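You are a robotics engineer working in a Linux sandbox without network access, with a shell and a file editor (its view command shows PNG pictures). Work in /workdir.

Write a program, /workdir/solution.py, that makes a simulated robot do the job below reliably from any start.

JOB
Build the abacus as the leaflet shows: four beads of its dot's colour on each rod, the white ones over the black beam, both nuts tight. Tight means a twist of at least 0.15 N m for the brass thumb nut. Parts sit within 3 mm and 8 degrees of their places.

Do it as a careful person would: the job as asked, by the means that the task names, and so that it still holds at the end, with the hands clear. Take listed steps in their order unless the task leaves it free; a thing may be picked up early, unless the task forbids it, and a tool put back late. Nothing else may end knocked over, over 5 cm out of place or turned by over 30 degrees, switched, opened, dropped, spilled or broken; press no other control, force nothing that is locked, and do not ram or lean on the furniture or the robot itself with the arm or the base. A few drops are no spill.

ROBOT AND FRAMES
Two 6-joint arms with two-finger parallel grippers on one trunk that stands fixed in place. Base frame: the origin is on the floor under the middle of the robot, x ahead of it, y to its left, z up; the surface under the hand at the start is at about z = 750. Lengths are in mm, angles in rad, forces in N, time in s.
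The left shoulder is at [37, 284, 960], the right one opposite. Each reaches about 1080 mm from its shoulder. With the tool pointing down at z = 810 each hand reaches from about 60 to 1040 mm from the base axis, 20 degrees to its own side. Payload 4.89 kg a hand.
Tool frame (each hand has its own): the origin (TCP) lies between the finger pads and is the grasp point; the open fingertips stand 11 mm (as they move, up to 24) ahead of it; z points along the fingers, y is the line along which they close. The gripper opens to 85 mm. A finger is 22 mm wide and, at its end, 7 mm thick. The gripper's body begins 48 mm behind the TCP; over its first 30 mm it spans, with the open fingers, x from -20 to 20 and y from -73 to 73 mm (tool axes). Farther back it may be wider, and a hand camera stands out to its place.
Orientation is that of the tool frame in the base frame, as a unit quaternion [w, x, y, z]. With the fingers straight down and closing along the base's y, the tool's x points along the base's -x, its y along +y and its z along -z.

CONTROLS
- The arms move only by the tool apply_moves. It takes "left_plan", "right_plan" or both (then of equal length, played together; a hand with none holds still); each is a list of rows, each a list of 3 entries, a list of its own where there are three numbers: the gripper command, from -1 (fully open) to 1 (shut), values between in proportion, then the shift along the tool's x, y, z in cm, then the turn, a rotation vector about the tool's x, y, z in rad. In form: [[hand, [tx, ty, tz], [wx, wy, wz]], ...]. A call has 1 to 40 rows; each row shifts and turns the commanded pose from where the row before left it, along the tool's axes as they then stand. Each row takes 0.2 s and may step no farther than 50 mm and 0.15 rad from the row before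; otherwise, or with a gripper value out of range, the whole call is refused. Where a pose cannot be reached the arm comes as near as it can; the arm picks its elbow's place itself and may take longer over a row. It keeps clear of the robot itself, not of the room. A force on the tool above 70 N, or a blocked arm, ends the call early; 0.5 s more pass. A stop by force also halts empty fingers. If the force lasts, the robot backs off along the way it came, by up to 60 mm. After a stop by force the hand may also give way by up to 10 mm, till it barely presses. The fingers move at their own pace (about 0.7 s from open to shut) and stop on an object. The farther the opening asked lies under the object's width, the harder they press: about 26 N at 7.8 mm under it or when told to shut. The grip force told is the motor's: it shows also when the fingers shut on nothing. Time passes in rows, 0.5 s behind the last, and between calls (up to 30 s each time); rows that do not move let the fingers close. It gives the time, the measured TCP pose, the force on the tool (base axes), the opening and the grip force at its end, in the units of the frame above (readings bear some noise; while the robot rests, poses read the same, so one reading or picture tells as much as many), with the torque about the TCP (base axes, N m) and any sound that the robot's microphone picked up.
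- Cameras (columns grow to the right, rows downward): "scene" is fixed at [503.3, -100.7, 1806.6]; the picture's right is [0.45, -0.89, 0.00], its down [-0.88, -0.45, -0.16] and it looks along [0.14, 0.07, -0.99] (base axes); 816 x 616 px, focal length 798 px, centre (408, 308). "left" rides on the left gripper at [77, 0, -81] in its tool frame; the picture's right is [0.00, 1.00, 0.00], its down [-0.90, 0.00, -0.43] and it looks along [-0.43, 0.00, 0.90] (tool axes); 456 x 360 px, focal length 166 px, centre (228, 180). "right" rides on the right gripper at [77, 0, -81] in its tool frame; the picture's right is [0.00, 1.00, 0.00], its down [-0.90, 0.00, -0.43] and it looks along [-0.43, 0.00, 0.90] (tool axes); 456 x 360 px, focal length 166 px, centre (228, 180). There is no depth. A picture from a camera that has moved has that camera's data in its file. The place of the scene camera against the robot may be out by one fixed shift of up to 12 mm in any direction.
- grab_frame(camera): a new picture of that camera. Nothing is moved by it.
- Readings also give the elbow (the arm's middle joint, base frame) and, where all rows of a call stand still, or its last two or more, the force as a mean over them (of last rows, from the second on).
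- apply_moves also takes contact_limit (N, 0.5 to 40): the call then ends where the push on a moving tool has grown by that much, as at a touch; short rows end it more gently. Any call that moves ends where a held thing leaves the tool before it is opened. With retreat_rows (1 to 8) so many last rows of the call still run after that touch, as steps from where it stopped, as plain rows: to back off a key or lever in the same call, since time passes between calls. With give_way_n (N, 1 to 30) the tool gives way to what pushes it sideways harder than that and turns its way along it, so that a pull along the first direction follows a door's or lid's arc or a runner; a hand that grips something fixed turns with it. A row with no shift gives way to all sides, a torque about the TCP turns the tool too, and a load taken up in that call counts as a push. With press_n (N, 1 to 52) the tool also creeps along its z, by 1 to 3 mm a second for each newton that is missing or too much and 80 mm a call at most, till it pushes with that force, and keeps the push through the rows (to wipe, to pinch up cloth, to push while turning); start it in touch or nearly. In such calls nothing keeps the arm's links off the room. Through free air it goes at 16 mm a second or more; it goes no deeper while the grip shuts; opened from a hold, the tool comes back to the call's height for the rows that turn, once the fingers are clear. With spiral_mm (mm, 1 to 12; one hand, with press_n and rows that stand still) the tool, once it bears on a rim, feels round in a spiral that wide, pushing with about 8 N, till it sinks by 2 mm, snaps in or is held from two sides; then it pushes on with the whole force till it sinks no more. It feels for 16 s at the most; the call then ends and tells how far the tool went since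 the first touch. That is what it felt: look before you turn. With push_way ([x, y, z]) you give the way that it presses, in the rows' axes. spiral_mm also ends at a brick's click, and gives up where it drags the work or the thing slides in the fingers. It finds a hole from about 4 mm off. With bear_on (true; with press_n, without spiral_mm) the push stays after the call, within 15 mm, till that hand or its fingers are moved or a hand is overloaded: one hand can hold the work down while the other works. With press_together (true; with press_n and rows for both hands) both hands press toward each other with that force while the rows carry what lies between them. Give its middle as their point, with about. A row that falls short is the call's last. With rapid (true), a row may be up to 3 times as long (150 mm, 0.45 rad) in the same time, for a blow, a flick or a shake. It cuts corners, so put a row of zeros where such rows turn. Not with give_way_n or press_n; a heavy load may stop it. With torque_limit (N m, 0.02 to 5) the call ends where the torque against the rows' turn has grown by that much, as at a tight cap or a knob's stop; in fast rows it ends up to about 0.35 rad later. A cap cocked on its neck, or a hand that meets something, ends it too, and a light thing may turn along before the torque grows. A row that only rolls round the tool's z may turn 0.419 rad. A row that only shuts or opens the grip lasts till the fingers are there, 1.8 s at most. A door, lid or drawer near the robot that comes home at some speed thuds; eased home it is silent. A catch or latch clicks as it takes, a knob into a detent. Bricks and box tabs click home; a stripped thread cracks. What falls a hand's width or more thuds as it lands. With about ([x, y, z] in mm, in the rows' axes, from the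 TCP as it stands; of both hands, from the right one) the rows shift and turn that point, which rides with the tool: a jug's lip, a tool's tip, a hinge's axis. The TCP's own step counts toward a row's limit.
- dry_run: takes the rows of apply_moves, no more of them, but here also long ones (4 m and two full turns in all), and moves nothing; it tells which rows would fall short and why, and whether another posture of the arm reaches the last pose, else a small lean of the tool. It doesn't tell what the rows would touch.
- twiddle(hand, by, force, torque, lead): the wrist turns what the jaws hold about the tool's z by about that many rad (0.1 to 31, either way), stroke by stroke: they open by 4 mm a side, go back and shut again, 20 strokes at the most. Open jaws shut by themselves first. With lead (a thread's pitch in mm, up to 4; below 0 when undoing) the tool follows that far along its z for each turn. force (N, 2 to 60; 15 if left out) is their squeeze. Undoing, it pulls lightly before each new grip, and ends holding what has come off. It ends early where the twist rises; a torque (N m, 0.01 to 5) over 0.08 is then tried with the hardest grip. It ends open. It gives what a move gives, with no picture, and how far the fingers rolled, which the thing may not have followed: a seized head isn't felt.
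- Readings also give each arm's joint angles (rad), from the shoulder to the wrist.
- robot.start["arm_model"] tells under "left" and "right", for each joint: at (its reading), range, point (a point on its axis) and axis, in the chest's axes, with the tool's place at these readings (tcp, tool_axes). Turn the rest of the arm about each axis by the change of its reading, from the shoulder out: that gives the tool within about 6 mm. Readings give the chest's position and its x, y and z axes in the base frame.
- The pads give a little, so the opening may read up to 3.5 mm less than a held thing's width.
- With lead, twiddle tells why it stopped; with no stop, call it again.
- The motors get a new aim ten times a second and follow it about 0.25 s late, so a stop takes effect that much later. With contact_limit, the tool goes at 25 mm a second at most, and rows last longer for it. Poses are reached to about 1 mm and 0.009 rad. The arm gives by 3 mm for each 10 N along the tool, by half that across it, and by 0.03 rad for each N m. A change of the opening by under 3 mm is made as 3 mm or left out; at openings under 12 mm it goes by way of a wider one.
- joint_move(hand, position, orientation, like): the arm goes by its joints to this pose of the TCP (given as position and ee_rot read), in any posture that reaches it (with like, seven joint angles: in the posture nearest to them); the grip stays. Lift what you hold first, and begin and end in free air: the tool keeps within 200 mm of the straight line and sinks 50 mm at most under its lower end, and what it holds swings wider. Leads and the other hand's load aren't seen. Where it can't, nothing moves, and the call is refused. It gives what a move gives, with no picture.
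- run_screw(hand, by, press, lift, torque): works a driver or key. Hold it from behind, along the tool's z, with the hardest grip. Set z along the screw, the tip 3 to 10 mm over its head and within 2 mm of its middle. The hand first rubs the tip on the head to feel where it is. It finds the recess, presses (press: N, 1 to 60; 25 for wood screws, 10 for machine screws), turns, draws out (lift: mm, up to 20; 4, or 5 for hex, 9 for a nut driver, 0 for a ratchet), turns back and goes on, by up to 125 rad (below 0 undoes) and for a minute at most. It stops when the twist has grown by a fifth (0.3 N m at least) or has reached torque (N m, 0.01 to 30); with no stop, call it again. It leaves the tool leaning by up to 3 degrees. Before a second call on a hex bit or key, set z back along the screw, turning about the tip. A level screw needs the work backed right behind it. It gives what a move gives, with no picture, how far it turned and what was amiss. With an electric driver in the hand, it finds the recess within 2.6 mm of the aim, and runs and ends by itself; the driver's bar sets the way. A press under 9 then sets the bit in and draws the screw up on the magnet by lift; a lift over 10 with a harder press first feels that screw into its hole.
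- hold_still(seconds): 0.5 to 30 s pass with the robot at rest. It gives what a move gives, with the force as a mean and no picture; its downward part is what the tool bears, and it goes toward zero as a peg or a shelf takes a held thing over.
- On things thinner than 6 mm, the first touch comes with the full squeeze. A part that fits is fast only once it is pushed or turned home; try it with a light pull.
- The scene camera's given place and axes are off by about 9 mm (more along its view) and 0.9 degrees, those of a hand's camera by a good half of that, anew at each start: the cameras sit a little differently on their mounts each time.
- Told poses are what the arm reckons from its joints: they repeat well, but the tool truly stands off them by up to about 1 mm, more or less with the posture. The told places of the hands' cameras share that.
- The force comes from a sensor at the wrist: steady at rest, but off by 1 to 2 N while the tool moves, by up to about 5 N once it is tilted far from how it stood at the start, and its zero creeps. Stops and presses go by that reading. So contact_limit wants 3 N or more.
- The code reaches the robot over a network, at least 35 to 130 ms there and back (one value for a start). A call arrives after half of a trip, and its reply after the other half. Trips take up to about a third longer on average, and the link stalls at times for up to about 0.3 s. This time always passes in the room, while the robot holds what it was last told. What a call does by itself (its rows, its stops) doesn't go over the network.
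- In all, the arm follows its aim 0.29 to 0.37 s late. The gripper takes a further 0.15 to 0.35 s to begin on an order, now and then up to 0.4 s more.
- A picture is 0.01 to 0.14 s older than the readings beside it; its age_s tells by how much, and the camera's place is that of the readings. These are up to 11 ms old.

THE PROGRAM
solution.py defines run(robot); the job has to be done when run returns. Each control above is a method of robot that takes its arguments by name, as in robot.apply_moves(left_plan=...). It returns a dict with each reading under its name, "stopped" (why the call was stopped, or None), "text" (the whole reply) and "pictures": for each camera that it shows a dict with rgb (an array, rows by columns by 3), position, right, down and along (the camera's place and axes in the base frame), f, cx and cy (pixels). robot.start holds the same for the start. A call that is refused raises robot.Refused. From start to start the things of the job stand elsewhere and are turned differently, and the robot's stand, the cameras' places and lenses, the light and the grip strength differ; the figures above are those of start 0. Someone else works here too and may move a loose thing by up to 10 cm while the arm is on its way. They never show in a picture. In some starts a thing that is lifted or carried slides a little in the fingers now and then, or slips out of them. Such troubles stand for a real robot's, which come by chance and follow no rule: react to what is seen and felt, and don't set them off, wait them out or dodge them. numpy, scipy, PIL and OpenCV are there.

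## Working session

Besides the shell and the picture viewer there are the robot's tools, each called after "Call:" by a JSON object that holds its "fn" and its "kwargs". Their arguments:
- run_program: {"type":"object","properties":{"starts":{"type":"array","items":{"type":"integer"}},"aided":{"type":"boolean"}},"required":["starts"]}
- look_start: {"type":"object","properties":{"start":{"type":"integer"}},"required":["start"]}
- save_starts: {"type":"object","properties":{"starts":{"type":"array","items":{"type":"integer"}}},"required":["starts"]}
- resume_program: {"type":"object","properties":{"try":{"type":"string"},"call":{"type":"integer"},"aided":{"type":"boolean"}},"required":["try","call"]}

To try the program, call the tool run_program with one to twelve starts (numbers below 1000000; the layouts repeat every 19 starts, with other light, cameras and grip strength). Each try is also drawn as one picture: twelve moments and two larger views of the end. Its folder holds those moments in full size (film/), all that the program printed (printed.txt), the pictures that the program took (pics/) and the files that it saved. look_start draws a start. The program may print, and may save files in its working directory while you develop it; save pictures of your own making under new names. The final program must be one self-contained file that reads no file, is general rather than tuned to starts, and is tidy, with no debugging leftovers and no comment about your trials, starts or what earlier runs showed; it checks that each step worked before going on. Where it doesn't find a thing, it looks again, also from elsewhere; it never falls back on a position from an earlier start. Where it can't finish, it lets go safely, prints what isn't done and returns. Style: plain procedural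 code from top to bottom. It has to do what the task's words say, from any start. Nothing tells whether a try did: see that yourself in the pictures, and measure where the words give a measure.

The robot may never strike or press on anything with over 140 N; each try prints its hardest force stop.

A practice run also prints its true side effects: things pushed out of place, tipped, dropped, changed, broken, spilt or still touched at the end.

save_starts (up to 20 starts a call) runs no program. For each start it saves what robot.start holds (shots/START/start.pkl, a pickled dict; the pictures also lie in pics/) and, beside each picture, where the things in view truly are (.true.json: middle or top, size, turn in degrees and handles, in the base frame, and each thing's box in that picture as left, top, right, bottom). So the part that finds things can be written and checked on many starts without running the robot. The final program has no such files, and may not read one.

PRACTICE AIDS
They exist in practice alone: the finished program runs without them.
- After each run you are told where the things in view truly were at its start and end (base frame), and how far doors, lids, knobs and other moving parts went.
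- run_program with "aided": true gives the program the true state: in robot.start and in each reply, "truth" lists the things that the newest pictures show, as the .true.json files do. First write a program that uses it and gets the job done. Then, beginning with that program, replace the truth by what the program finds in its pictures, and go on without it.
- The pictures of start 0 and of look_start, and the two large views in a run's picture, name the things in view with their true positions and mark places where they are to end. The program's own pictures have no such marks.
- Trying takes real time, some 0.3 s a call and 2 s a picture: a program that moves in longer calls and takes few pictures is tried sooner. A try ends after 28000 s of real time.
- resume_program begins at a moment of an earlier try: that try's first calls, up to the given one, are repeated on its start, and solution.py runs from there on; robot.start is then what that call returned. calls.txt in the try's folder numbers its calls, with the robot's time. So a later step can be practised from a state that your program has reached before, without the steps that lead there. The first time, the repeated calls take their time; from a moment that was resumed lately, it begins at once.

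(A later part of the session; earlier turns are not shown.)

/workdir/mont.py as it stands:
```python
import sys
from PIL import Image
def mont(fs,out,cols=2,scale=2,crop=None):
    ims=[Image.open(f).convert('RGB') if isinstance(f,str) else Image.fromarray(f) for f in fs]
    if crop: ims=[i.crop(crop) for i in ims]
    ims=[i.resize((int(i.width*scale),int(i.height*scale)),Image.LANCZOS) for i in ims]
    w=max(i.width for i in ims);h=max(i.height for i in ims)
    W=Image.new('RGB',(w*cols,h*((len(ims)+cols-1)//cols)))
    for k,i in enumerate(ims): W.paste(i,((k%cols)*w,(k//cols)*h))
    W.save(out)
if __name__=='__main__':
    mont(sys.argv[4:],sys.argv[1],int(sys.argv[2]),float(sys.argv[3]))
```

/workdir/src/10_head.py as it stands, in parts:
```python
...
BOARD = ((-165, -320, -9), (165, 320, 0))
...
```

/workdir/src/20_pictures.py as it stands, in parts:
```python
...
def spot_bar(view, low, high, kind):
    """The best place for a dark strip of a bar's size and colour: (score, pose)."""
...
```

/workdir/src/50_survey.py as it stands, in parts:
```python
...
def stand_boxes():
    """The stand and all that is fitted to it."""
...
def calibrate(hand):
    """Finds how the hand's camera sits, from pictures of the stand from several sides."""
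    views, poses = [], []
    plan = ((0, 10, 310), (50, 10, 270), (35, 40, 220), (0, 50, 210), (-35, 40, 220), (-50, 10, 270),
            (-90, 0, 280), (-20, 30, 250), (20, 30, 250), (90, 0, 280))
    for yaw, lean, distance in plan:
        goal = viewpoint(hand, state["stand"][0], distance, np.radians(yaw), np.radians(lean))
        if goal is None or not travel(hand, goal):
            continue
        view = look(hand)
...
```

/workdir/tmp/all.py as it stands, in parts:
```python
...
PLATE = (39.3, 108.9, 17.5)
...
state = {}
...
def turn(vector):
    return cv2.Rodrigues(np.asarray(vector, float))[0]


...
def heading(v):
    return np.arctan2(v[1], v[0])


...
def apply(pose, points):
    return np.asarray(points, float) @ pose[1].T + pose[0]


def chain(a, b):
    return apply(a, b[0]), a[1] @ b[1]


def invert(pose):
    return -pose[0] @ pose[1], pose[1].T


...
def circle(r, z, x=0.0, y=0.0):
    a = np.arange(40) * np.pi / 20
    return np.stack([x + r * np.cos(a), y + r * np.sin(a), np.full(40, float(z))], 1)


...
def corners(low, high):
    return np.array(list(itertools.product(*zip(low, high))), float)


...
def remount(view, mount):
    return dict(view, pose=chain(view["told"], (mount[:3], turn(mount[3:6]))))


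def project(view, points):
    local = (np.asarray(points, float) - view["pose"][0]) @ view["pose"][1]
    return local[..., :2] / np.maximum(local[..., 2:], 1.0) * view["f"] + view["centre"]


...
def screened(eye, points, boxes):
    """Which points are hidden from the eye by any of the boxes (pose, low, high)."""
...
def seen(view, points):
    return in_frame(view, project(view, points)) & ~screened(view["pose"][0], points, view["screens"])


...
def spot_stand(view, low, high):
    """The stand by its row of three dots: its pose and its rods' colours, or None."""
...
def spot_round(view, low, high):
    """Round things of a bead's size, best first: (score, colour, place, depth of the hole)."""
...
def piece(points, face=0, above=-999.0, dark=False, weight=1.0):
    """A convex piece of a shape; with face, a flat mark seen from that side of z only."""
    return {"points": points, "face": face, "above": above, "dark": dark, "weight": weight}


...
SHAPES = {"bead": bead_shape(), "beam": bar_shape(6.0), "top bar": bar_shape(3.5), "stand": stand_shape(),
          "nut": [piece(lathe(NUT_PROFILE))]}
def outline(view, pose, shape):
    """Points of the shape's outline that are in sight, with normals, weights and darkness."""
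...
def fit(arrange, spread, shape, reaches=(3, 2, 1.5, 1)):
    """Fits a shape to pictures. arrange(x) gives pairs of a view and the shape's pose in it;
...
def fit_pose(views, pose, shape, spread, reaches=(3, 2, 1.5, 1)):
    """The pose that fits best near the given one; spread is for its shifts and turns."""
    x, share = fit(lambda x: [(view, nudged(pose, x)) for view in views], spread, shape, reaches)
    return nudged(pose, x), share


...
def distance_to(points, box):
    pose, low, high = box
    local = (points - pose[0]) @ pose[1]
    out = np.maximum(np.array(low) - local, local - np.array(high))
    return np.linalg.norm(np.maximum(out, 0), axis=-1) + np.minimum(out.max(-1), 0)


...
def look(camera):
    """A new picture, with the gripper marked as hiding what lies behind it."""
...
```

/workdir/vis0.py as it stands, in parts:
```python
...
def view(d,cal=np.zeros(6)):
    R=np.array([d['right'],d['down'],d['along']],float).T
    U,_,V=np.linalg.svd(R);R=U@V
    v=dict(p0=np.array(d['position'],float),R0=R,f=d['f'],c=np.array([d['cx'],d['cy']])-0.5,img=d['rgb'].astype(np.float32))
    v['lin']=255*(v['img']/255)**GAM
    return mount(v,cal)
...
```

Call:
{"fn": "run_program", "kwargs": {"starts": [0,1,2,3,4,5,7,8,11,13], "aided": true}}

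```text
start 0: the program ran to its end; ended at 102 s after 72 calls; force stops 0; side effects: none; picture: runs/010_start0/film.png
truly, at the start (base frame, mm): red abacus bead middle [715.0, 230.0, 767.0], turned 116.0 degrees; yellow abacus bead middle [853.0, -26.0, 767.0], turned 165.0 degrees; blue abacus bead middle [706.0, 309.0, 758.0], turned -115.0 degrees; red abacus bead middle [650.0, 23.0, 767.0], turned 180.0 degrees; yellow abacus bead middle [616.0, 168.0, 767.0], turned 163.0 degrees; blue abacus bead middle [677.0, -50.0, 767.0], turned 0.0 degrees; red abacus bead middle [577.0, 299.0, 758.0], turned 48.0 degrees; yellow abacus bead middle [710.0, 152.0, 767.0], turned -90.0 degrees; blue abacus bead middle [677.0, -123.0, 767.0], turned -105.0 degrees; red abacus bead middle [582.0, 97.0, 767.0], turned -113.0 degrees; yellow abacus bead middle [564.0, -226.0, 767.0], turned 34.0 degrees; blue abacus bead middle [556.0, -37.0, 767.0], turned -155.0 degrees; white abacus bead middle [622.0, -63.0, 767.0], turned -170.0 degrees; white abacus bead middle [755.0, 138.0, 767.0], turned 81.0 degrees; white abacus bead middle [789.0, 84.0, 767.0], turned -32.0 degrees; black abacus beam middle [720.0, -255.0, 772.0], turned 0.0 degrees
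truly, at the end (base frame, mm): red abacus bead middle [715.0, 230.0, 767.0], turned 116.0 degrees; yellow abacus bead middle [853.0, -26.0, 767.0], turned 165.0 degrees; blue abacus bead middle [706.0, 309.0, 758.0], turned -115.0 degrees; red abacus bead middle [650.0, 23.0, 767.0], turned 180.0 degrees; yellow abacus bead middle [616.0, 168.0, 767.0], turned 163.0 degrees; blue abacus bead middle [677.0, -50.0, 767.0], turned 0.0 degrees; red abacus bead middle [577.0, 299.0, 758.0], turned 48.0 degrees; yellow abacus bead middle [710.0, 152.0, 767.0], turned -90.0 degrees; blue abacus bead middle [677.0, -123.0, 767.0], turned -105.0 degrees; red abacus bead middle [582.0, 97.0, 767.0], turned -113.0 degrees; yellow abacus bead middle [564.0, -226.0, 767.0], turned 34.0 degrees; blue abacus bead middle [556.0, -37.0, 767.0], turned -155.0 degrees; white abacus bead middle [622.0, -63.0, 767.0], turned -170.0 degrees; white abacus bead middle [755.0, 138.0, 767.0], turned 81.0 degrees; white abacus bead middle [789.0, 84.0, 767.0], turned -32.0 degrees; black abacus beam middle [720.0, -255.0, 772.0], turned 0.0 degrees
left True [-1.36 -2.54  1.24] [ 0.    0.7  -0.01] [-0.   -0.   -0.88] [760.6  -69.59 777.  ] 0.000614815733015112
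right True [-5.89  0.26  0.45] [-0.26 -0.   -0.21] [-0.   -0.   -1.52] [760.65 -71.61 777.  ] 0.00016039163322723724
102.3 84.96216320991516

start 1: the program ran to its end; ended at 92 s after 66 calls; force stops 0; side effects: none; picture: runs/010_start1/film.png
truly, at the start (base frame, mm): red abacus bead middle [814.0, 287.0, 758.0], turned 94.0 degrees; yellow abacus bead middle [957.0, 51.0, 767.0], turned 133.0 degrees; blue abacus bead middle [746.0, 235.0, 758.0], turned -83.0 degrees; red abacus bead middle [810.0, 43.0, 767.0], turned -90.0 degrees; yellow abacus bead middle [701.0, 93.0, 767.0], turned -59.0 degrees; blue abacus bead middle [764.0, -28.0, 767.0], turned 1.0 degrees; red abacus bead middle [624.0, 160.0, 761.0], turned 28.0 degrees; yellow abacus bead middle [642.0, -33.0, 767.0], turned 55.0 degrees; blue abacus bead middle [638.0, 64.0, 767.0], turned 77.0 degrees; red abacus bead middle [698.0, -131.0, 767.0], turned -138.0 degrees; yellow abacus bead middle [726.0, -184.0, 767.0], turned -147.0 degrees; blue abacus bead middle [691.0, 45.0, 767.0], turned -90.0 degrees; white abacus bead middle [749.0, 45.0, 767.0], turned -90.0 degrees; white abacus bead middle [860.0, 119.0, 767.0], turned -112.0 degrees; white abacus bead middle [870.0, 174.0, 767.0], turned 166.0 degrees; black abacus beam middle [820.0, -305.0, 772.0], turned 0.0 degrees
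truly, at the end (base frame, mm): red abacus bead middle [814.0, 287.0, 758.0], turned 94.0 degrees; yellow abacus bead middle [957.0, 51.0, 767.0], turned 133.0 degrees; blue abacus bead middle [746.0, 235.0, 758.0], turned -83.0 degrees; red abacus bead middle [810.0, 43.0, 767.0], turned -90.0 degrees; yellow abacus bead middle [701.0, 93.0, 767.0], turned -59.0 degrees; blue abacus bead middle [764.0, -28.0, 767.0], turned 1.0 degrees; red abacus bead middle [624.0, 160.0, 761.0], turned 28.0 degrees; yellow abacus bead middle [642.0, -33.0, 767.0], turned 55.0 degrees; blue abacus bead middle [638.0, 64.0, 767.0], turned 77.0 degrees; red abacus bead middle [698.0, -131.0, 767.0], turned -138.0 degrees; yellow abacus bead middle [726.0, -184.0, 767.0], turned -147.0 degrees; blue abacus bead middle [691.0, 45.0, 767.0], turned -90.0 degrees; white abacus bead middle [749.0, 45.0, 767.0], turned -90.0 degrees; white abacus bead middle [860.0, 119.0, 767.0], turned -112.0 degrees; white abacus bead middle [870.0, 174.0, 767.0], turned 166.0 degrees; black abacus beam middle [820.0, -305.0, 772.0], turned 0.0 degrees
left True [ 4.21 -0.   -7.16] [-0.21 -0.13 -0.03] [-0.   -0.   -0.38] [ 860.98 -120.58  777.  ] 0.0026034020604594537
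right True [ -2.64  -2.11 -15.33] [0.3  0.02 0.28] [-0.   -0.   -0.18] [ 859.03 -120.89  777.  ] 0.0003196681490188221
91.4 77.54298567771912

start 2: the program ran to its end; ended at 83 s after 64 calls; force stops 0; side effects: none; picture: runs/010_start2/film.png
truly, at the start (base frame, mm): red abacus bead middle [695.0, 172.0, 767.0], turned 3.0 degrees; yellow abacus bead middle [955.0, 82.0, 767.0], turned 109.0 degrees; blue abacus bead middle [790.0, 296.0, 758.0], turned -127.0 degrees; red abacus bead middle [783.0, -41.0, 767.0], turned 176.0 degrees; yellow abacus bead middle [798.0, -169.0, 767.0], turned 136.0 degrees; blue abacus bead middle [838.0, 2.0, 767.0], turned -130.0 degrees; red abacus bead middle [880.0, 201.0, 767.0], turned 10.0 degrees; yellow abacus bead middle [825.0, 156.0, 767.0], turned 44.0 degrees; blue abacus bead middle [709.0, 7.0, 767.0], turned 107.0 degrees; red abacus bead middle [840.0, -110.0, 767.0], turned -94.0 degrees; yellow abacus bead middle [694.0, -81.0, 767.0], turned -114.0 degrees; blue abacus bead middle [674.0, 111.0, 761.0], turned -58.0 degrees; white abacus bead middle [767.0, 91.0, 767.0], turned -30.0 degrees; white abacus bead middle [921.0, 212.0, 767.0], turned -90.0 degrees; white abacus bead middle [1007.0, 83.0, 767.0], turned -157.0 degrees; black abacus beam middle [870.0, -255.0, 772.0], turned 0.0 degrees
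truly, at the end (base frame, mm): red abacus bead middle [695.0, 172.0, 767.0], turned 3.0 degrees; yellow abacus bead middle [955.0, 82.0, 767.0], turned 109.0 degrees; blue abacus bead middle [790.0, 296.0, 758.0], turned -127.0 degrees; red abacus bead middle [783.0, -41.0, 767.0], turned 176.0 degrees; yellow abacus bead middle [798.0, -169.0, 767.0], turned 136.0 degrees; blue abacus bead middle [838.0, 2.0, 767.0], turned -130.0 degrees; red abacus bead middle [880.0, 201.0, 767.0], turned 10.0 degrees; yellow abacus bead middle [825.0, 156.0, 767.0], turned 44.0 degrees; blue abacus bead middle [709.0, 7.0, 767.0], turned 107.0 degrees; red abacus bead middle [840.0, -110.0, 767.0], turned -94.0 degrees; yellow abacus bead middle [694.0, -81.0, 767.0], turned -114.0 degrees; blue abacus bead middle [674.0, 111.0, 761.0], turned -58.0 degrees; white abacus bead middle [767.0, 91.0, 767.0], turned -30.0 degrees; white abacus bead middle [921.0, 212.0, 767.0], turned -90.0 degrees; white abacus bead middle [1007.0, 83.0, 767.0], turned -157.0 degrees; black abacus beam middle [870.0, -255.0, 772.0], turned 0.0 degrees
left True [-0.91  3.63 -1.44] [-0.06 -0.53  0.55] [-0.  -0.  -1.8] [910.11 -69.32 777.  ] -0.0013684648553741645
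right True [-0.55  0.82  1.44] [-0.25 -0.39 -0.19] [-0.   -0.   -3.09] [911.22 -69.49 777.  ] -0.003812664320307787
82.8 88.16830587387085

start 3: the program ran to its end; ended at 91 s after 68 calls; force stops 0; side effects: none; picture: runs/010_start3/film.png
truly, at the start (base frame, mm): red abacus bead middle [673.0, 349.0, 758.0], turned -41.0 degrees; yellow abacus bead middle [770.0, 202.0, 767.0], turned -90.0 degrees; blue abacus bead middle [713.0, 296.0, 767.0], turned -139.0 degrees; red abacus bead middle [623.0, 140.0, 767.0], turned 22.0 degrees; yellow abacus bead middle [523.0, 216.0, 758.0], turned -158.0 degrees; blue abacus bead middle [677.0, 0.0, 767.0], turned 165.0 degrees; red abacus bead middle [591.0, 314.0, 762.0], turned -179.0 degrees; yellow abacus bead middle [627.0, 208.0, 767.0], turned 52.0 degrees; blue abacus bead middle [577.0, 169.0, 767.0], turned 106.0 degrees; red abacus bead middle [575.0, 57.0, 767.0], turned -78.0 degrees; yellow abacus bead middle [521.0, -48.0, 758.0], turned 45.0 degrees; blue abacus bead middle [523.0, 100.0, 760.0], turned 141.0 degrees; white abacus bead middle [630.0, 57.0, 767.0], turned 76.0 degrees; white abacus bead middle [771.0, 252.0, 767.0], turned 22.0 degrees; white abacus bead middle [862.0, 13.0, 767.0], turned 60.0 degrees; black abacus beam middle [720.0, -205.0, 772.0], turned 0.0 degrees
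truly, at the end (base frame, mm): red abacus bead middle [673.0, 349.0, 758.0], turned -41.0 degrees; yellow abacus bead middle [770.0, 202.0, 767.0], turned -90.0 degrees; blue abacus bead middle [713.0, 296.0, 767.0], turned -139.0 degrees; red abacus bead middle [623.0, 140.0, 767.0], turned 22.0 degrees; yellow abacus bead middle [523.0, 216.0, 758.0], turned -158.0 degrees; blue abacus bead middle [677.0, 0.0, 767.0], turned 165.0 degrees; red abacus bead middle [591.0, 314.0, 762.0], turned -179.0 degrees; yellow abacus bead middle [627.0, 208.0, 767.0], turned 52.0 degrees; blue abacus bead middle [577.0, 169.0, 767.0], turned 106.0 degrees; red abacus bead middle [575.0, 57.0, 767.0], turned -78.0 degrees; yellow abacus bead middle [521.0, -48.0, 758.0], turned 45.0 degrees; blue abacus bead middle [523.0, 100.0, 760.0], turned 141.0 degrees; white abacus bead middle [630.0, 57.0, 767.0], turned 76.0 degrees; white abacus bead middle [771.0, 252.0, 767.0], turned 22.0 degrees; white abacus bead middle [862.0, 13.0, 767.0], turned 60.0 degrees; black abacus beam middle [720.0, -205.0, 772.0], turned 0.0 degrees
left True [2.59 0.94 1.84] [-0.49  0.   -0.77] [-0.   -0.   -0.75] [759.34 -21.21 777.  ] 0.0009124190584458954
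right True [-0.68 -3.31 -1.2 ] [ 0.13 -0.26  0.54] [-0.   -0.   -0.82] [758.25 -19.63 777.  ] -0.004292415480705984
91.0 96.08738732337952

start 4: the program ran to its end; ended at 87 s after 68 calls; force stops 0; side effects: none; picture: runs/010_start4/film.png
truly, at the start (base frame, mm): red abacus bead middle [670.0, 333.0, 762.0], turned -59.0 degrees; yellow abacus bead middle [928.0, 228.0, 767.0], turned 83.0 degrees; blue abacus bead middle [758.0, 361.0, 761.0], turned 50.0 degrees; red abacus bead middle [834.0, 96.0, 767.0], turned -126.0 degrees; yellow abacus bead middle [673.0, 176.0, 761.0], turned -100.0 degrees; blue abacus bead middle [760.0, 61.0, 767.0], turned -90.0 degrees; red abacus bead middle [873.0, 427.0, 758.0], turned -99.0 degrees; yellow abacus bead middle [731.0, 201.0, 767.0], turned 50.0 degrees; blue abacus bead middle [688.0, 248.0, 767.0], turned 83.0 degrees; red abacus bead middle [723.0, 130.0, 767.0], turned -123.0 degrees; yellow abacus bead middle [673.0, 44.0, 761.0], turned 101.0 degrees; blue abacus bead middle [713.0, -23.0, 767.0], turned -7.0 degrees; white abacus bead middle [804.0, 18.0, 767.0], turned -51.0 degrees; white abacus bead middle [921.0, 312.0, 767.0], turned -90.0 degrees; white abacus bead middle [973.0, 176.0, 767.0], turned 83.0 degrees; black abacus beam middle [895.0, -146.0, 772.0], turned 8.0 degrees
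truly, at the end (base frame, mm): red abacus bead middle [670.0, 333.0, 762.0], turned -59.0 degrees; yellow abacus bead middle [928.0, 228.0, 767.0], turned 83.0 degrees; blue abacus bead middle [758.0, 361.0, 761.0], turned 50.0 degrees; red abacus bead middle [834.0, 96.0, 767.0], turned -126.0 degrees; yellow abacus bead middle [673.0, 176.0, 761.0], turned -100.0 degrees; blue abacus bead middle [760.0, 61.0, 767.0], turned -90.0 degrees; red abacus bead middle [873.0, 427.0, 758.0], turned -99.0 degrees; yellow abacus bead middle [731.0, 201.0, 767.0], turned 50.0 degrees; blue abacus bead middle [688.0, 248.0, 767.0], turned 83.0 degrees; red abacus bead middle [723.0, 130.0, 767.0], turned -123.0 degrees; yellow abacus bead middle [673.0, 44.0, 761.0], turned 101.0 degrees; blue abacus bead middle [713.0, -23.0, 767.0], turned -7.0 degrees; white abacus bead middle [804.0, 18.0, 767.0], turned -51.0 degrees; white abacus bead middle [921.0, 312.0, 767.0], turned -90.0 degrees; white abacus bead middle [973.0, 176.0, 767.0], turned 83.0 degrees; black abacus beam middle [895.0, -146.0, 772.0], turned 8.0 degrees
left True [ -0.31  -3.43 -12.54] [-0.35 -0.23  0.09] [-0.   -0.   -1.85] [910.13  30.64 777.  ] -0.0027453069369889516
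right True [  0.23   5.91 -10.08] [-0.49  1.05  0.49] [-0.  -0.  -1.2] [911.18  29.27 777.  ] -0.0011752049376977764
87.2 91.85500764846802

start 5: the program ran to its end; ended at 81 s after 62 calls; force stops 0; side effects: none; picture: runs/010_start5/film.png
truly, at the start (base frame, mm): red abacus bead middle [637.0, 184.0, 767.0], turned 98.0 degrees; yellow abacus bead middle [870.0, 102.0, 767.0], turned -90.0 degrees; blue abacus bead middle [691.0, 262.0, 758.0], turned -171.0 degrees; red abacus bead middle [771.0, -76.0, 767.0], turned 67.0 degrees; yellow abacus bead middle [689.0, 100.0, 767.0], turned -90.0 degrees; blue abacus bead middle [749.0, -15.0, 767.0], turned -19.0 degrees; red abacus bead middle [639.0, 236.0, 758.0], turned -152.0 degrees; yellow abacus bead middle [837.0, 31.0, 767.0], turned 104.0 degrees; blue abacus bead middle [637.0, 57.0, 767.0], turned 92.0 degrees; red abacus bead middle [663.0, -180.0, 767.0], turned -137.0 degrees; yellow abacus bead middle [656.0, -32.0, 767.0], turned 59.0 degrees; blue abacus bead middle [627.0, -117.0, 762.0], turned -60.0 degrees; white abacus bead middle [742.0, 98.0, 767.0], turned 131.0 degrees; white abacus bead middle [944.0, 18.0, 767.0], turned 98.0 degrees; white abacus bead middle [946.0, -30.0, 767.0], turned -27.0 degrees; black abacus beam middle [854.0, -288.0, 772.0], turned 176.0 degrees
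truly, at the end (base frame, mm): red abacus bead middle [637.0, 184.0, 767.0], turned 98.0 degrees; yellow abacus bead middle [870.0, 102.0, 767.0], turned -90.0 degrees; blue abacus bead middle [691.0, 262.0, 758.0], turned -171.0 degrees; red abacus bead middle [771.0, -76.0, 767.0], turned 67.0 degrees; yellow abacus bead middle [689.0, 100.0, 767.0], turned -90.0 degrees; blue abacus bead middle [749.0, -15.0, 767.0], turned -19.0 degrees; red abacus bead middle [639.0, 236.0, 758.0], turned -152.0 degrees; yellow abacus bead middle [837.0, 31.0, 767.0], turned 104.0 degrees; blue abacus bead middle [637.0, 57.0, 767.0], turned 92.0 degrees; red abacus bead middle [663.0, -180.0, 767.0], turned -137.0 degrees; yellow abacus bead middle [656.0, -32.0, 767.0], turned 59.0 degrees; blue abacus bead middle [627.0, -117.0, 762.0], turned -60.0 degrees; white abacus bead middle [742.0, 98.0, 767.0], turned 131.0 degrees; white abacus bead middle [944.0, 18.0, 767.0], turned 98.0 degrees; white abacus bead middle [946.0, -30.0, 767.0], turned -27.0 degrees; black abacus beam middle [854.0, -288.0, 772.0], turned 176.0 degrees
left True [-1.02 -0.49 -9.01] [-0.3   0.22 -0.12] [-0.   -0.   -1.16] [ 860.77 -120.01  777.  ] 0.0014848245465005517
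right True [7.17 3.34 2.52] [-0.39  0.64  0.25] [-0.   -0.   -1.28] [ 858.91 -121.05  777.  ] 0.0020934074723298053
81.0 77.73757696151733

start 7: the program ran to its end; ended at 85 s after 62 calls; force stops 0; side effects: none; picture: runs/010_start7/film.png
truly, at the start (base frame, mm): red abacus bead middle [530.0, 204.0, 762.0], turned 66.0 degrees; yellow abacus bead middle [765.0, 31.0, 767.0], turned 149.0 degrees; blue abacus bead middle [653.0, 248.0, 758.0], turned 54.0 degrees; red abacus bead middle [691.0, 59.0, 767.0], turned 2.0 degrees; yellow abacus bead middle [543.0, -76.0, 767.0], turned 77.0 degrees; blue abacus bead middle [686.0, -59.0, 767.0], turned -143.0 degrees; red abacus bead middle [751.0, 136.0, 767.0], turned -94.0 degrees; yellow abacus bead middle [592.0, -86.0, 767.0], turned -132.0 degrees; blue abacus bead middle [684.0, 106.0, 767.0], turned -15.0 degrees; red abacus bead middle [552.0, 118.0, 767.0], turned 89.0 degrees; yellow abacus bead middle [685.0, -199.0, 767.0], turned -131.0 degrees; blue abacus bead middle [636.0, -241.0, 767.0], turned -171.0 degrees; white abacus bead middle [671.0, 5.0, 767.0], turned 76.0 degrees; white abacus bead middle [832.0, -57.0, 767.0], turned -70.0 degrees; white abacus bead middle [854.0, 51.0, 767.0], turned 135.0 degrees; black abacus beam middle [770.0, -298.0, 771.0], turned -2.0 degrees
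truly, at the end (base frame, mm): red abacus bead middle [530.0, 204.0, 762.0], turned 66.0 degrees; yellow abacus bead middle [765.0, 31.0, 767.0], turned 149.0 degrees; blue abacus bead middle [653.0, 248.0, 758.0], turned 54.0 degrees; red abacus bead middle [691.0, 59.0, 767.0], turned 2.0 degrees; yellow abacus bead middle [543.0, -76.0, 767.0], turned 77.0 degrees; blue abacus bead middle [686.0, -59.0, 767.0], turned -143.0 degrees; red abacus bead middle [751.0, 136.0, 767.0], turned -94.0 degrees; yellow abacus bead middle [592.0, -86.0, 767.0], turned -132.0 degrees; blue abacus bead middle [684.0, 106.0, 767.0], turned -15.0 degrees; red abacus bead middle [552.0, 118.0, 767.0], turned 89.0 degrees; yellow abacus bead middle [685.0, -199.0, 767.0], turned -131.0 degrees; blue abacus bead middle [636.0, -241.0, 767.0], turned -171.0 degrees; white abacus bead middle [671.0, 5.0, 767.0], turned 76.0 degrees; white abacus bead middle [832.0, -57.0, 767.0], turned -70.0 degrees; white abacus bead middle [854.0, 51.0, 767.0], turned 135.0 degrees; black abacus beam middle [770.0, -298.0, 771.0], turned -2.0 degrees
left True [-4.47  4.84 -0.11] [-0.12  0.02  0.23] [-0.  -0.  -1.5] [ 760.61 -121.01  777.  ] 0.0007877320760495348
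right True [-3.62 -0.06 -1.77] [0.66 0.82 0.25] [-0.   -0.   -2.22] [ 759.91 -121.3   777.  ] 0.0035590356509176703
84.6 85.41455173492432

start 8: the program ran to its end; ended at 103 s after 72 calls; force stops 0; side effects: none; picture: runs/010_start8/film.png
truly, at the start (base frame, mm): red abacus bead middle [634.0, 321.0, 767.0], turned -138.0 degrees; yellow abacus bead middle [800.0, 204.0, 767.0], turned 172.0 degrees; blue abacus bead middle [587.0, 291.0, 767.0], turned -71.0 degrees; red abacus bead middle [722.0, 215.0, 767.0], turned 14.0 degrees; yellow abacus bead middle [612.0, 144.0, 767.0], turned 92.0 degrees; blue abacus bead middle [661.0, 136.0, 767.0], turned 158.0 degrees; red abacus bead middle [659.0, 384.0, 758.0], turned -134.0 degrees; yellow abacus bead middle [586.0, 221.0, 767.0], turned -124.0 degrees; blue abacus bead middle [742.0, -1.0, 767.0], turned -103.0 degrees; red abacus bead middle [569.0, -115.0, 758.0], turned -67.0 degrees; yellow abacus bead middle [774.0, 259.0, 767.0], turned -39.0 degrees; blue abacus bead middle [636.0, 256.0, 767.0], turned 155.0 degrees; white abacus bead middle [710.0, 105.0, 767.0], turned -121.0 degrees; white abacus bead middle [845.0, 195.0, 767.0], turned 129.0 degrees; white abacus bead middle [891.0, 26.0, 767.0], turned 142.0 degrees; black abacus beam middle [770.0, -155.0, 772.0], turned 0.0 degrees
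truly, at the end (base frame, mm): red abacus bead middle [634.0, 321.0, 767.0], turned -138.0 degrees; yellow abacus bead middle [800.0, 204.0, 767.0], turned 172.0 degrees; blue abacus bead middle [587.0, 291.0, 767.0], turned -71.0 degrees; red abacus bead middle [722.0, 215.0, 767.0], turned 14.0 degrees; yellow abacus bead middle [612.0, 144.0, 767.0], turned 92.0 degrees; blue abacus bead middle [661.0, 136.0, 767.0], turned 158.0 degrees; red abacus bead middle [659.0, 384.0, 758.0], turned -134.0 degrees; yellow abacus bead middle [586.0, 221.0, 767.0], turned -124.0 degrees; blue abacus bead middle [742.0, -1.0, 767.0], turned -103.0 degrees; red abacus bead middle [569.0, -115.0, 758.0], turned -67.0 degrees; yellow abacus bead middle [774.0, 259.0, 767.0], turned -39.0 degrees; blue abacus bead middle [636.0, 256.0, 767.0], turned 155.0 degrees; white abacus bead middle [710.0, 105.0, 767.0], turned -121.0 degrees; white abacus bead middle [845.0, 195.0, 767.0], turned 129.0 degrees; white abacus bead middle [891.0, 26.0, 767.0], turned 142.0 degrees; black abacus beam middle [770.0, -155.0, 772.0], turned 0.0 degrees
left True [ -5.07  -2.64 -12.09] [ 0.39 -0.12  0.34] [-0.   -0.   -0.98] [810.39  28.91 777.  ] -0.003753441585854629
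right True [-2.95  0.19 -2.47] [ 0.56 -0.29  0.7 ] [-0.   -0.   -2.44] [809.2  30.  777. ] -0.004318290958029995
103.0 105.24876189231873

start 11: the program ran to its end; ended at 93 s after 70 calls; force stops 0; side effects: none; picture: runs/010_start11/film.png
truly, at the start (base frame, mm): red abacus bead middle [741.0, 479.0, 758.0], turned 58.0 degrees; yellow abacus bead middle [957.0, 163.0, 767.0], turned 7.0 degrees; blue abacus bead middle [672.0, 368.0, 767.0], turned 160.0 degrees; red abacus bead middle [778.0, 290.0, 767.0], turned 85.0 degrees; yellow abacus bead middle [689.0, 300.0, 767.0], turned -90.0 degrees; blue abacus bead middle [787.0, 166.0, 767.0], turned -50.0 degrees; red abacus bead middle [816.0, 463.0, 758.0], turned -50.0 degrees; yellow abacus bead middle [825.0, 291.0, 767.0], turned 155.0 degrees; blue abacus bead middle [665.0, 182.0, 767.0], turned -47.0 degrees; red abacus bead middle [687.0, 249.0, 767.0], turned 70.0 degrees; yellow abacus bead middle [653.0, 9.0, 767.0], turned -104.0 degrees; blue abacus bead middle [627.0, 269.0, 762.0], turned -150.0 degrees; white abacus bead middle [749.0, 245.0, 767.0], turned -90.0 degrees; white abacus bead middle [950.0, 225.0, 767.0], turned -71.0 degrees; white abacus bead middle [869.0, 245.0, 767.0], turned -90.0 degrees; black abacus beam middle [820.0, -105.0, 772.0], turned 0.0 degrees
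truly, at the end (base frame, mm): red abacus bead middle [741.0, 479.0, 758.0], turned 58.0 degrees; yellow abacus bead middle [957.0, 163.0, 767.0], turned 7.0 degrees; blue abacus bead middle [672.0, 368.0, 767.0], turned 160.0 degrees; red abacus bead middle [778.0, 290.0, 767.0], turned 85.0 degrees; yellow abacus bead middle [689.0, 300.0, 767.0], turned -90.0 degrees; blue abacus bead middle [787.0, 166.0, 767.0], turned -50.0 degrees; red abacus bead middle [816.0, 463.0, 758.0], turned -50.0 degrees; yellow abacus bead middle [825.0, 291.0, 767.0], turned 155.0 degrees; blue abacus bead middle [665.0, 182.0, 767.0], turned -47.0 degrees; red abacus bead middle [687.0, 249.0, 767.0], turned 70.0 degrees; yellow abacus bead middle [653.0, 9.0, 767.0], turned -104.0 degrees; blue abacus bead middle [627.0, 269.0, 762.0], turned -150.0 degrees; white abacus bead middle [749.0, 245.0, 767.0], turned -90.0 degrees; white abacus bead middle [950.0, 225.0, 767.0], turned -71.0 degrees; white abacus bead middle [869.0, 245.0, 767.0], turned -90.0 degrees; black abacus beam middle [820.0, -105.0, 772.0], turned 0.0 degrees
left True [-2.8   0.14 -6.96] [-0.34  0.43 -0.26] [0.   0.   0.42] [858.54  80.28 777.  ] -0.0013452850283271636
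right True [  1.72  -2.02 -12.9 ] [ 0.53  0.89 -0.18] [-0.   -0.   -0.06] [860.84  80.43 777.  ] 0.0028547196007055894
92.9 93.98656511306763

start 13: the program ran to its end; ended at 86 s after 66 calls; force stops 0; side effects: none; picture: runs/010_start13/film.png
truly, at the start (base frame, mm): red abacus bead middle [621.0, 246.0, 762.0], turned 79.0 degrees; yellow abacus bead middle [891.0, 170.0, 767.0], turned 165.0 degrees; blue abacus bead middle [815.0, 303.0, 758.0], turned -99.0 degrees; red abacus bead middle [789.0, 64.0, 767.0], turned -86.0 degrees; yellow abacus bead middle [648.0, -114.0, 767.0], turned -132.0 degrees; blue abacus bead middle [765.0, -17.0, 767.0], turned 67.0 degrees; red abacus bead middle [673.0, 296.0, 758.0], turned -78.0 degrees; yellow abacus bead middle [670.0, -57.0, 767.0], turned 171.0 degrees; blue abacus bead middle [645.0, 64.0, 767.0], turned -128.0 degrees; red abacus bead middle [819.0, 156.0, 767.0], turned -170.0 degrees; yellow abacus bead middle [674.0, -218.0, 767.0], turned 115.0 degrees; blue abacus bead middle [675.0, 113.0, 767.0], turned -87.0 degrees; white abacus bead middle [809.0, 107.0, 767.0], turned -86.0 degrees; white abacus bead middle [854.0, 92.0, 767.0], turned -112.0 degrees; white abacus bead middle [945.0, 29.0, 767.0], turned 66.0 degrees; black abacus beam middle [820.0, -255.0, 772.0], turned 0.0 degrees
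truly, at the end (base frame, mm): red abacus bead middle [621.0, 246.0, 762.0], turned 79.0 degrees; yellow abacus bead middle [891.0, 170.0, 767.0], turned 165.0 degrees; blue abacus bead middle [815.0, 303.0, 758.0], turned -99.0 degrees; red abacus bead middle [789.0, 64.0, 767.0], turned -86.0 degrees; yellow abacus bead middle [648.0, -114.0, 767.0], turned -132.0 degrees; blue abacus bead middle [765.0, -17.0, 767.0], turned 67.0 degrees; red abacus bead middle [673.0, 296.0, 758.0], turned -78.0 degrees; yellow abacus bead middle [670.0, -57.0, 767.0], turned 171.0 degrees; blue abacus bead middle [645.0, 64.0, 767.0], turned -128.0 degrees; red abacus bead middle [819.0, 156.0, 767.0], turned -170.0 degrees; yellow abacus bead middle [674.0, -218.0, 767.0], turned 115.0 degrees; blue abacus bead middle [675.0, 113.0, 767.0], turned -87.0 degrees; white abacus bead middle [809.0, 107.0, 767.0], turned -86.0 degrees; white abacus bead middle [854.0, 92.0, 767.0], turned -112.0 degrees; white abacus bead middle [945.0, 29.0, 767.0], turned 66.0 degrees; black abacus beam middle [820.0, -255.0, 772.0], turned 0.0 degrees
left True [-0.68  6.35 -3.15] [ 0.16  0.12 -0.36] [-0.   -0.   -1.69] [859.14 -69.89 777.  ] 0.004282343037168951
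right True [-4.21 -3.03 11.16] [ 0.21  0.49 -0.89] [-0.   -0.   -2.32] [860.44 -67.75 777.  ] 0.004280054595622843
85.4 80.83713340759277
```

```bash
cd /workdir && cat > dev.py <<'E'
import pickle,json,time,glob,sys
_src=''.join(open(f).read() for f in sorted(glob.glob('/workdir/src/[0-9]*.py')))
open('/workdir/tmp/all.py','w').write(_src)
exec(compile(_src,'/workdir/tmp/all.py','exec'))
from mont import mont
np.set_printoptions(suppress=True,precision=2,linewidth=200)
def load(run):
    L=[]
    with open(glob.glob(f'/workdir/runs/{run}/log.pkl')[-1],'rb') as f:
        try:
            while 1: L.append(pickle.load(f))
        except EOFError: pass
    return L
def logview(d,st=None):
    state.update(st or d['state']); state['now']=d['read']
    class R:
        def grab_frame(self,camera): return {'pictures':{camera:d}}
    state['robot']=R()
    return look(d['cam'])
def draw(v,items,k=3,at=None,size=None,mask=False,text=None):
    im=cv2.resize(v['rgb'].astype(np.uint8),None,fx=k,fy=k,interpolation=cv2.INTER_CUBIC)
    if mask:
        h,w=im.shape[:2]; u=np.stack(np.meshgrid((np.arange(w)+.5)/k-.5,(np.arange(h)+.5)/k-.5),-1)
        d=np.concatenate([(u-v['centre'])/v['f'],np.ones((h,w,1))],-1)@v['pose'][1].T
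        m=screened(v['pose'][0],v['pose'][0]+d*400,v['screens']); im[m,2]=np.minimum(im[m,2].astype(int)+90,255)
    for pose,shape in items:
        l=outline(v,pose,shape)[0]
        for q in project(v,apply(pose,l)): cv2.circle(im,tuple(np.round((q+.5)*k-.5).astype(int).tolist()),1 if k>6 else 0,(0,255,0),-1)
    if at is not None:
        h,w=v['rgb'].shape[:2]; c=np.clip(project(v,at),size,(w-size[0],h-size[1])).astype(int)
        im=im[(c[1]-size[1])*k:(c[1]+size[1])*k,(c[0]-size[0])*k:(c[0]+size[0])*k].copy()
    if text: cv2.putText(im,text,(3,14),0,.5,(255,0,255),1)
    return im
STARTS=[0,1,2,3,4,5,7,8,9,11,13,15]
def layout(s):
    L=load(('009' if s in(9,15) else '010')+f'_start{s}'); st=L[-1]['state']
    T=[t for t in json.load(open(f'/workdir/shots/{s}/pics/000_scene.true.json'))['things']]
    return L,st,T
E
cat >> src/50_survey.py <<'E'
def fit_board(views):
    """The board, which is sought round the stand."""
    guess = chain(state["stand"], (np.array([-60.0, 0, -PLATE[2]]), np.eye(3)))
    views = [dict(view, screens=view["screens"] + stand_boxes()) for view in views]
    return fit_pose(views, guess, SHAPES["board"], (30, 30, 0.05, 1e-4, 1e-4, 0.05), (6, 4, 3, 2, 1))


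def calibrate_scene(view):
    """Corrects the scene camera by the stand and the board, which the hands have measured."""
    found = spot_stand(view, state["stand"][0][:2] - 60, state["stand"][0][:2] + 60)
    if found is None:
        return view
    start = np.append((state["stand"][0] - found[0][0]) @ view["pose"][1], np.zeros(3))
    inside = chain(invert(state["stand"]), state["board"])
    shape = SHAPES["stand"] + [piece(apply(inside, corners(*BOARD)))]
    pivot = apply(invert(view["pose"]), state["stand"][0])

    def mount(x):
        return start + np.append(x[:3] + pivot - turn(x[3:]) @ pivot, x[3:])

    x, share = fit(lambda x: [(remount(view, mount(x)), state["stand"])], (3, 3, 12, 0.01, 0.01, 0.015),
                   shape, (5, 4, 3, 2, 1.5, 1))
    state["mounts"]["scene"] = mount(x) if share > 0.3 else start
    return remount(view, state["mounts"]["scene"])


E
cat > t2.py <<'E'
from dev import *
ims=[];bars=[]
for s in STARTS:
    L,st,T=layout(s)
    V=[logview(d,st) for d in L]
    bp,sh=fit_board([v for v,d in zip(V,L) if d['tag']=='calibrate']); state['board']=bp
    v=calibrate_scene(V[-1]); c=state['stand'][0]
    f=spot_round(v,c[:2]-(290,400),c[:2]+(125,450))
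    P=np.array([t['centre'] for t in T if 'bead' in t['name']])
    e=[min(np.linalg.norm((q[2]-p)[:2]) for q in f) for p in P]
    print(s,bp[0]-c,round(sh,2),'scene',state['mounts']['scene'][:3],'bead err',np.round(np.sort(e)[[7,-2,-1]],1),end=' ')
    nuts=[q for q in f if q[1]=='yellow' and np.linalg.norm((P-q[2])[:,:2],axis=1).min()>15 and distance_to(q[2],stand_boxes()[0])>5]
    print([(round(float(q[0]),2),np.round(q[2]-c)[:2].tolist()) for q in nuts[:4]])
    for q in nuts[:2]:
        W=sorted([w for w in V[1:-1] if seen(w,q[2]+corners((-15,-15,0),(15,15,0))).all()],key=lambda w:np.linalg.norm(w['pose'][0]-q[2]))
        for w in W[:2]: ims.append(draw(w,[],4,q[2],(24,24),text=str(s)))
    for k in('beam','top bar'):
        t=time.time(); sc,p=spot_bar(v,c[:2]-(260,480),c[:2]+(120,400),k); print('     ',k,round(float(sc),2),p[0]-c,round(np.degrees(heading(p[1][:,0]))),round(time.time()-t,1),end='')
    print()
    bars.append(draw(V[-2],[(p,SHAPES['top bar'])],1,text=str(s)))
mont(ims,'tmp/a.png',8,1); mont(bars,'tmp/b.png',4,1)
E
python3 t2.py
```

```text
0 [-60.64   1.1  -18.07] 0.56 scene [-2.04  0.61  1.9 ] bead err [1.6 2.7 3. ] [(0.75, [-93.0, -129.0]), (0.5, [-237.0, 99.0]), (0.48, [81.0, 416.0]), (0.23, [56.0, 432.0])]
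      beam 0.33 [ -35.27 -190.73   -8.  ] -90 1.6      top bar 0.22 [  14.38 -294.95   -8.  ] -65 1.6
1 [-60.9   -0.15 -18.04] 0.51 scene [-4.45  2.02 -3.93] bead err [2.1 4.  5.5] [(0.58, [-237.0, 15.0]), (0.53, [-223.0, -61.0]), (0.46, [81.0, 415.0]), (0.26, [56.0, 432.0])]
      beam 0.28 [ -37.27 -190.73   -8.  ] -90 1.6      top bar 0.25 [-104.27 -325.37   -8.  ] -5 1.6
2 [-62.1   -0.02 -18.01] 0.53 scene [-11.17 -10.87  14.41] bead err [1.9 4.8 5. ] [(0.75, [-198.0, -186.0]), (0.73, [-217.0, -132.0]), (0.46, [83.0, 413.0]), (0.25, [57.0, 430.0])]
      beam 0.35 [ -31.27 -188.73   -8.  ] -90 1.6      top bar 0.2 [-113.87   10.3    -8.  ] 40 1.6
3 [-59.63  -0.18 -18.06] 0.58 scene [-29.62   2.3   10.7 ] bead err [2.8 5.1 6.9] [(0.72, [-198.0, 19.0]), (0.68, [-71.0, -127.0]), (0.31, [84.0, 414.0]), (0.24, [60.0, 431.0])]
      beam 0.42 [ -37.27 -188.73   -8.  ] -90 1.6      top bar 0.23 [ -42.18 -341.75   -8.  ] 50 1.6
4 [-62.13   0.76 -18.01] 0.55 scene [11.35  2.19 15.11] bead err [1.8 4.5 5.2] [(0.72, [-115.0, -85.0]), (0.7, [-236.0, -179.0]), (0.46, [83.0, 415.0]), (0.26, [57.0, 432.0])]
      beam 0.39 [ -12.29 -178.82   -8.  ] -80 1.6      top bar 0.33 [ -80.74 -329.37   -8.  ] -75 1.7
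5 [-60.49   0.33 -18.03] 0.53 scene [ 0.7  30.8   1.53] bead err [3.4 6.6 7.6] [(0.7, [-239.0, -141.0]), (0.69, [-107.0, -60.0]), (0.38, [82.0, 413.0]), (0.24, [57.0, 430.0])]
      beam 0.39 [  -3.94 -171.53   -8.  ] 85 1.7      top bar 0.24 [  31.14 -321.44   -8.  ] -80 1.6
7 [-60.41  -0.11 -18.05] 0.47 scene [-2.84 10.71  2.17] bead err [2.  3.3 4.3] [(0.72, [-85.0, -25.0]), (0.64, [-237.0, -91.0]), (0.47, [81.0, 413.0]), (0.27, [75.0, 327.0])]
      beam 0.34 [  14.73 -182.73   -8.  ] -90 1.6      top bar 0.26 [ -70.33 -317.21   -8.  ] -35 1.6
8 [-60.2    0.45 -18.05] 0.45 scene [-10.4    1.27   4.84] bead err [2.1 3.3 3.7] [(0.76, [-159.0, -71.0]), (0.73, [-111.0, -100.0]), (0.47, [83.0, 416.0]), (0.25, [80.0, 326.0])]
      beam 0.32 [ -37.27 -188.73   -8.  ] -90 1.7      top bar 0.29 [   6.41 -339.63   -8.  ] 35 1.7
9 [-62.67   1.73 -18.01] 0.56 scene [  5.25 -10.22  -7.  ] bead err [1.6 3.5 5.6] [(0.76, [-122.0, -41.0]), (0.75, [-224.0, -150.0]), (0.46, [81.0, 415.0]), (0.28, [76.0, 328.0])]
      beam 0.31 [ -27.27 -188.73   -8.  ] -90 1.7      top bar 0.35 [ -23.27 -332.73   -8.  ] -90 1.7
11 [-62.94   1.03 -18.02] 0.54 scene [  1.21 -12.91  -5.03] bead err [2.1 4.3 5. ] [(0.74, [-200.0, 28.0]), (0.66, [-74.0, -55.0]), (0.44, [82.0, 413.0]), (0.26, [57.0, 430.0])]
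      beam 0.4 [ -37.27 -186.73   -8.  ] -90 1.7      top bar 0.3 [-105.27 -266.73   -8.  ] -90 1.8
13 [-61.07  -0.71 -18.03] 0.53 scene [-17.93  -4.38   7.27] bead err [2.4 3.8 4.5] [(0.7, [-153.0, -29.0]), (0.66, [-126.0, -100.0]), (0.47, [80.0, 412.0]), (0.24, [54.0, 429.0])]
      beam 0.37 [ -35.27 -190.73   -8.  ] -90 1.8      top bar 0.2 [   0.29 -303.1    -8.  ] -50 1.8
15 [-60.     0.68 -18.1 ] 0.57 scene [ 7.88 -1.29  5.77] bead err [1.2 2.  2.8] [(0.65, [-91.0, -142.0]), (0.46, [82.0, 411.0]), (0.4, [-239.0, 12.0]), (0.24, [57.0, 428.0])]
      beam 0.34 [ -29.27 -186.73   -8.  ] -90 1.9      top bar 0.27 [ -25.26 -349.05   -8.  ] 60 1.8
```

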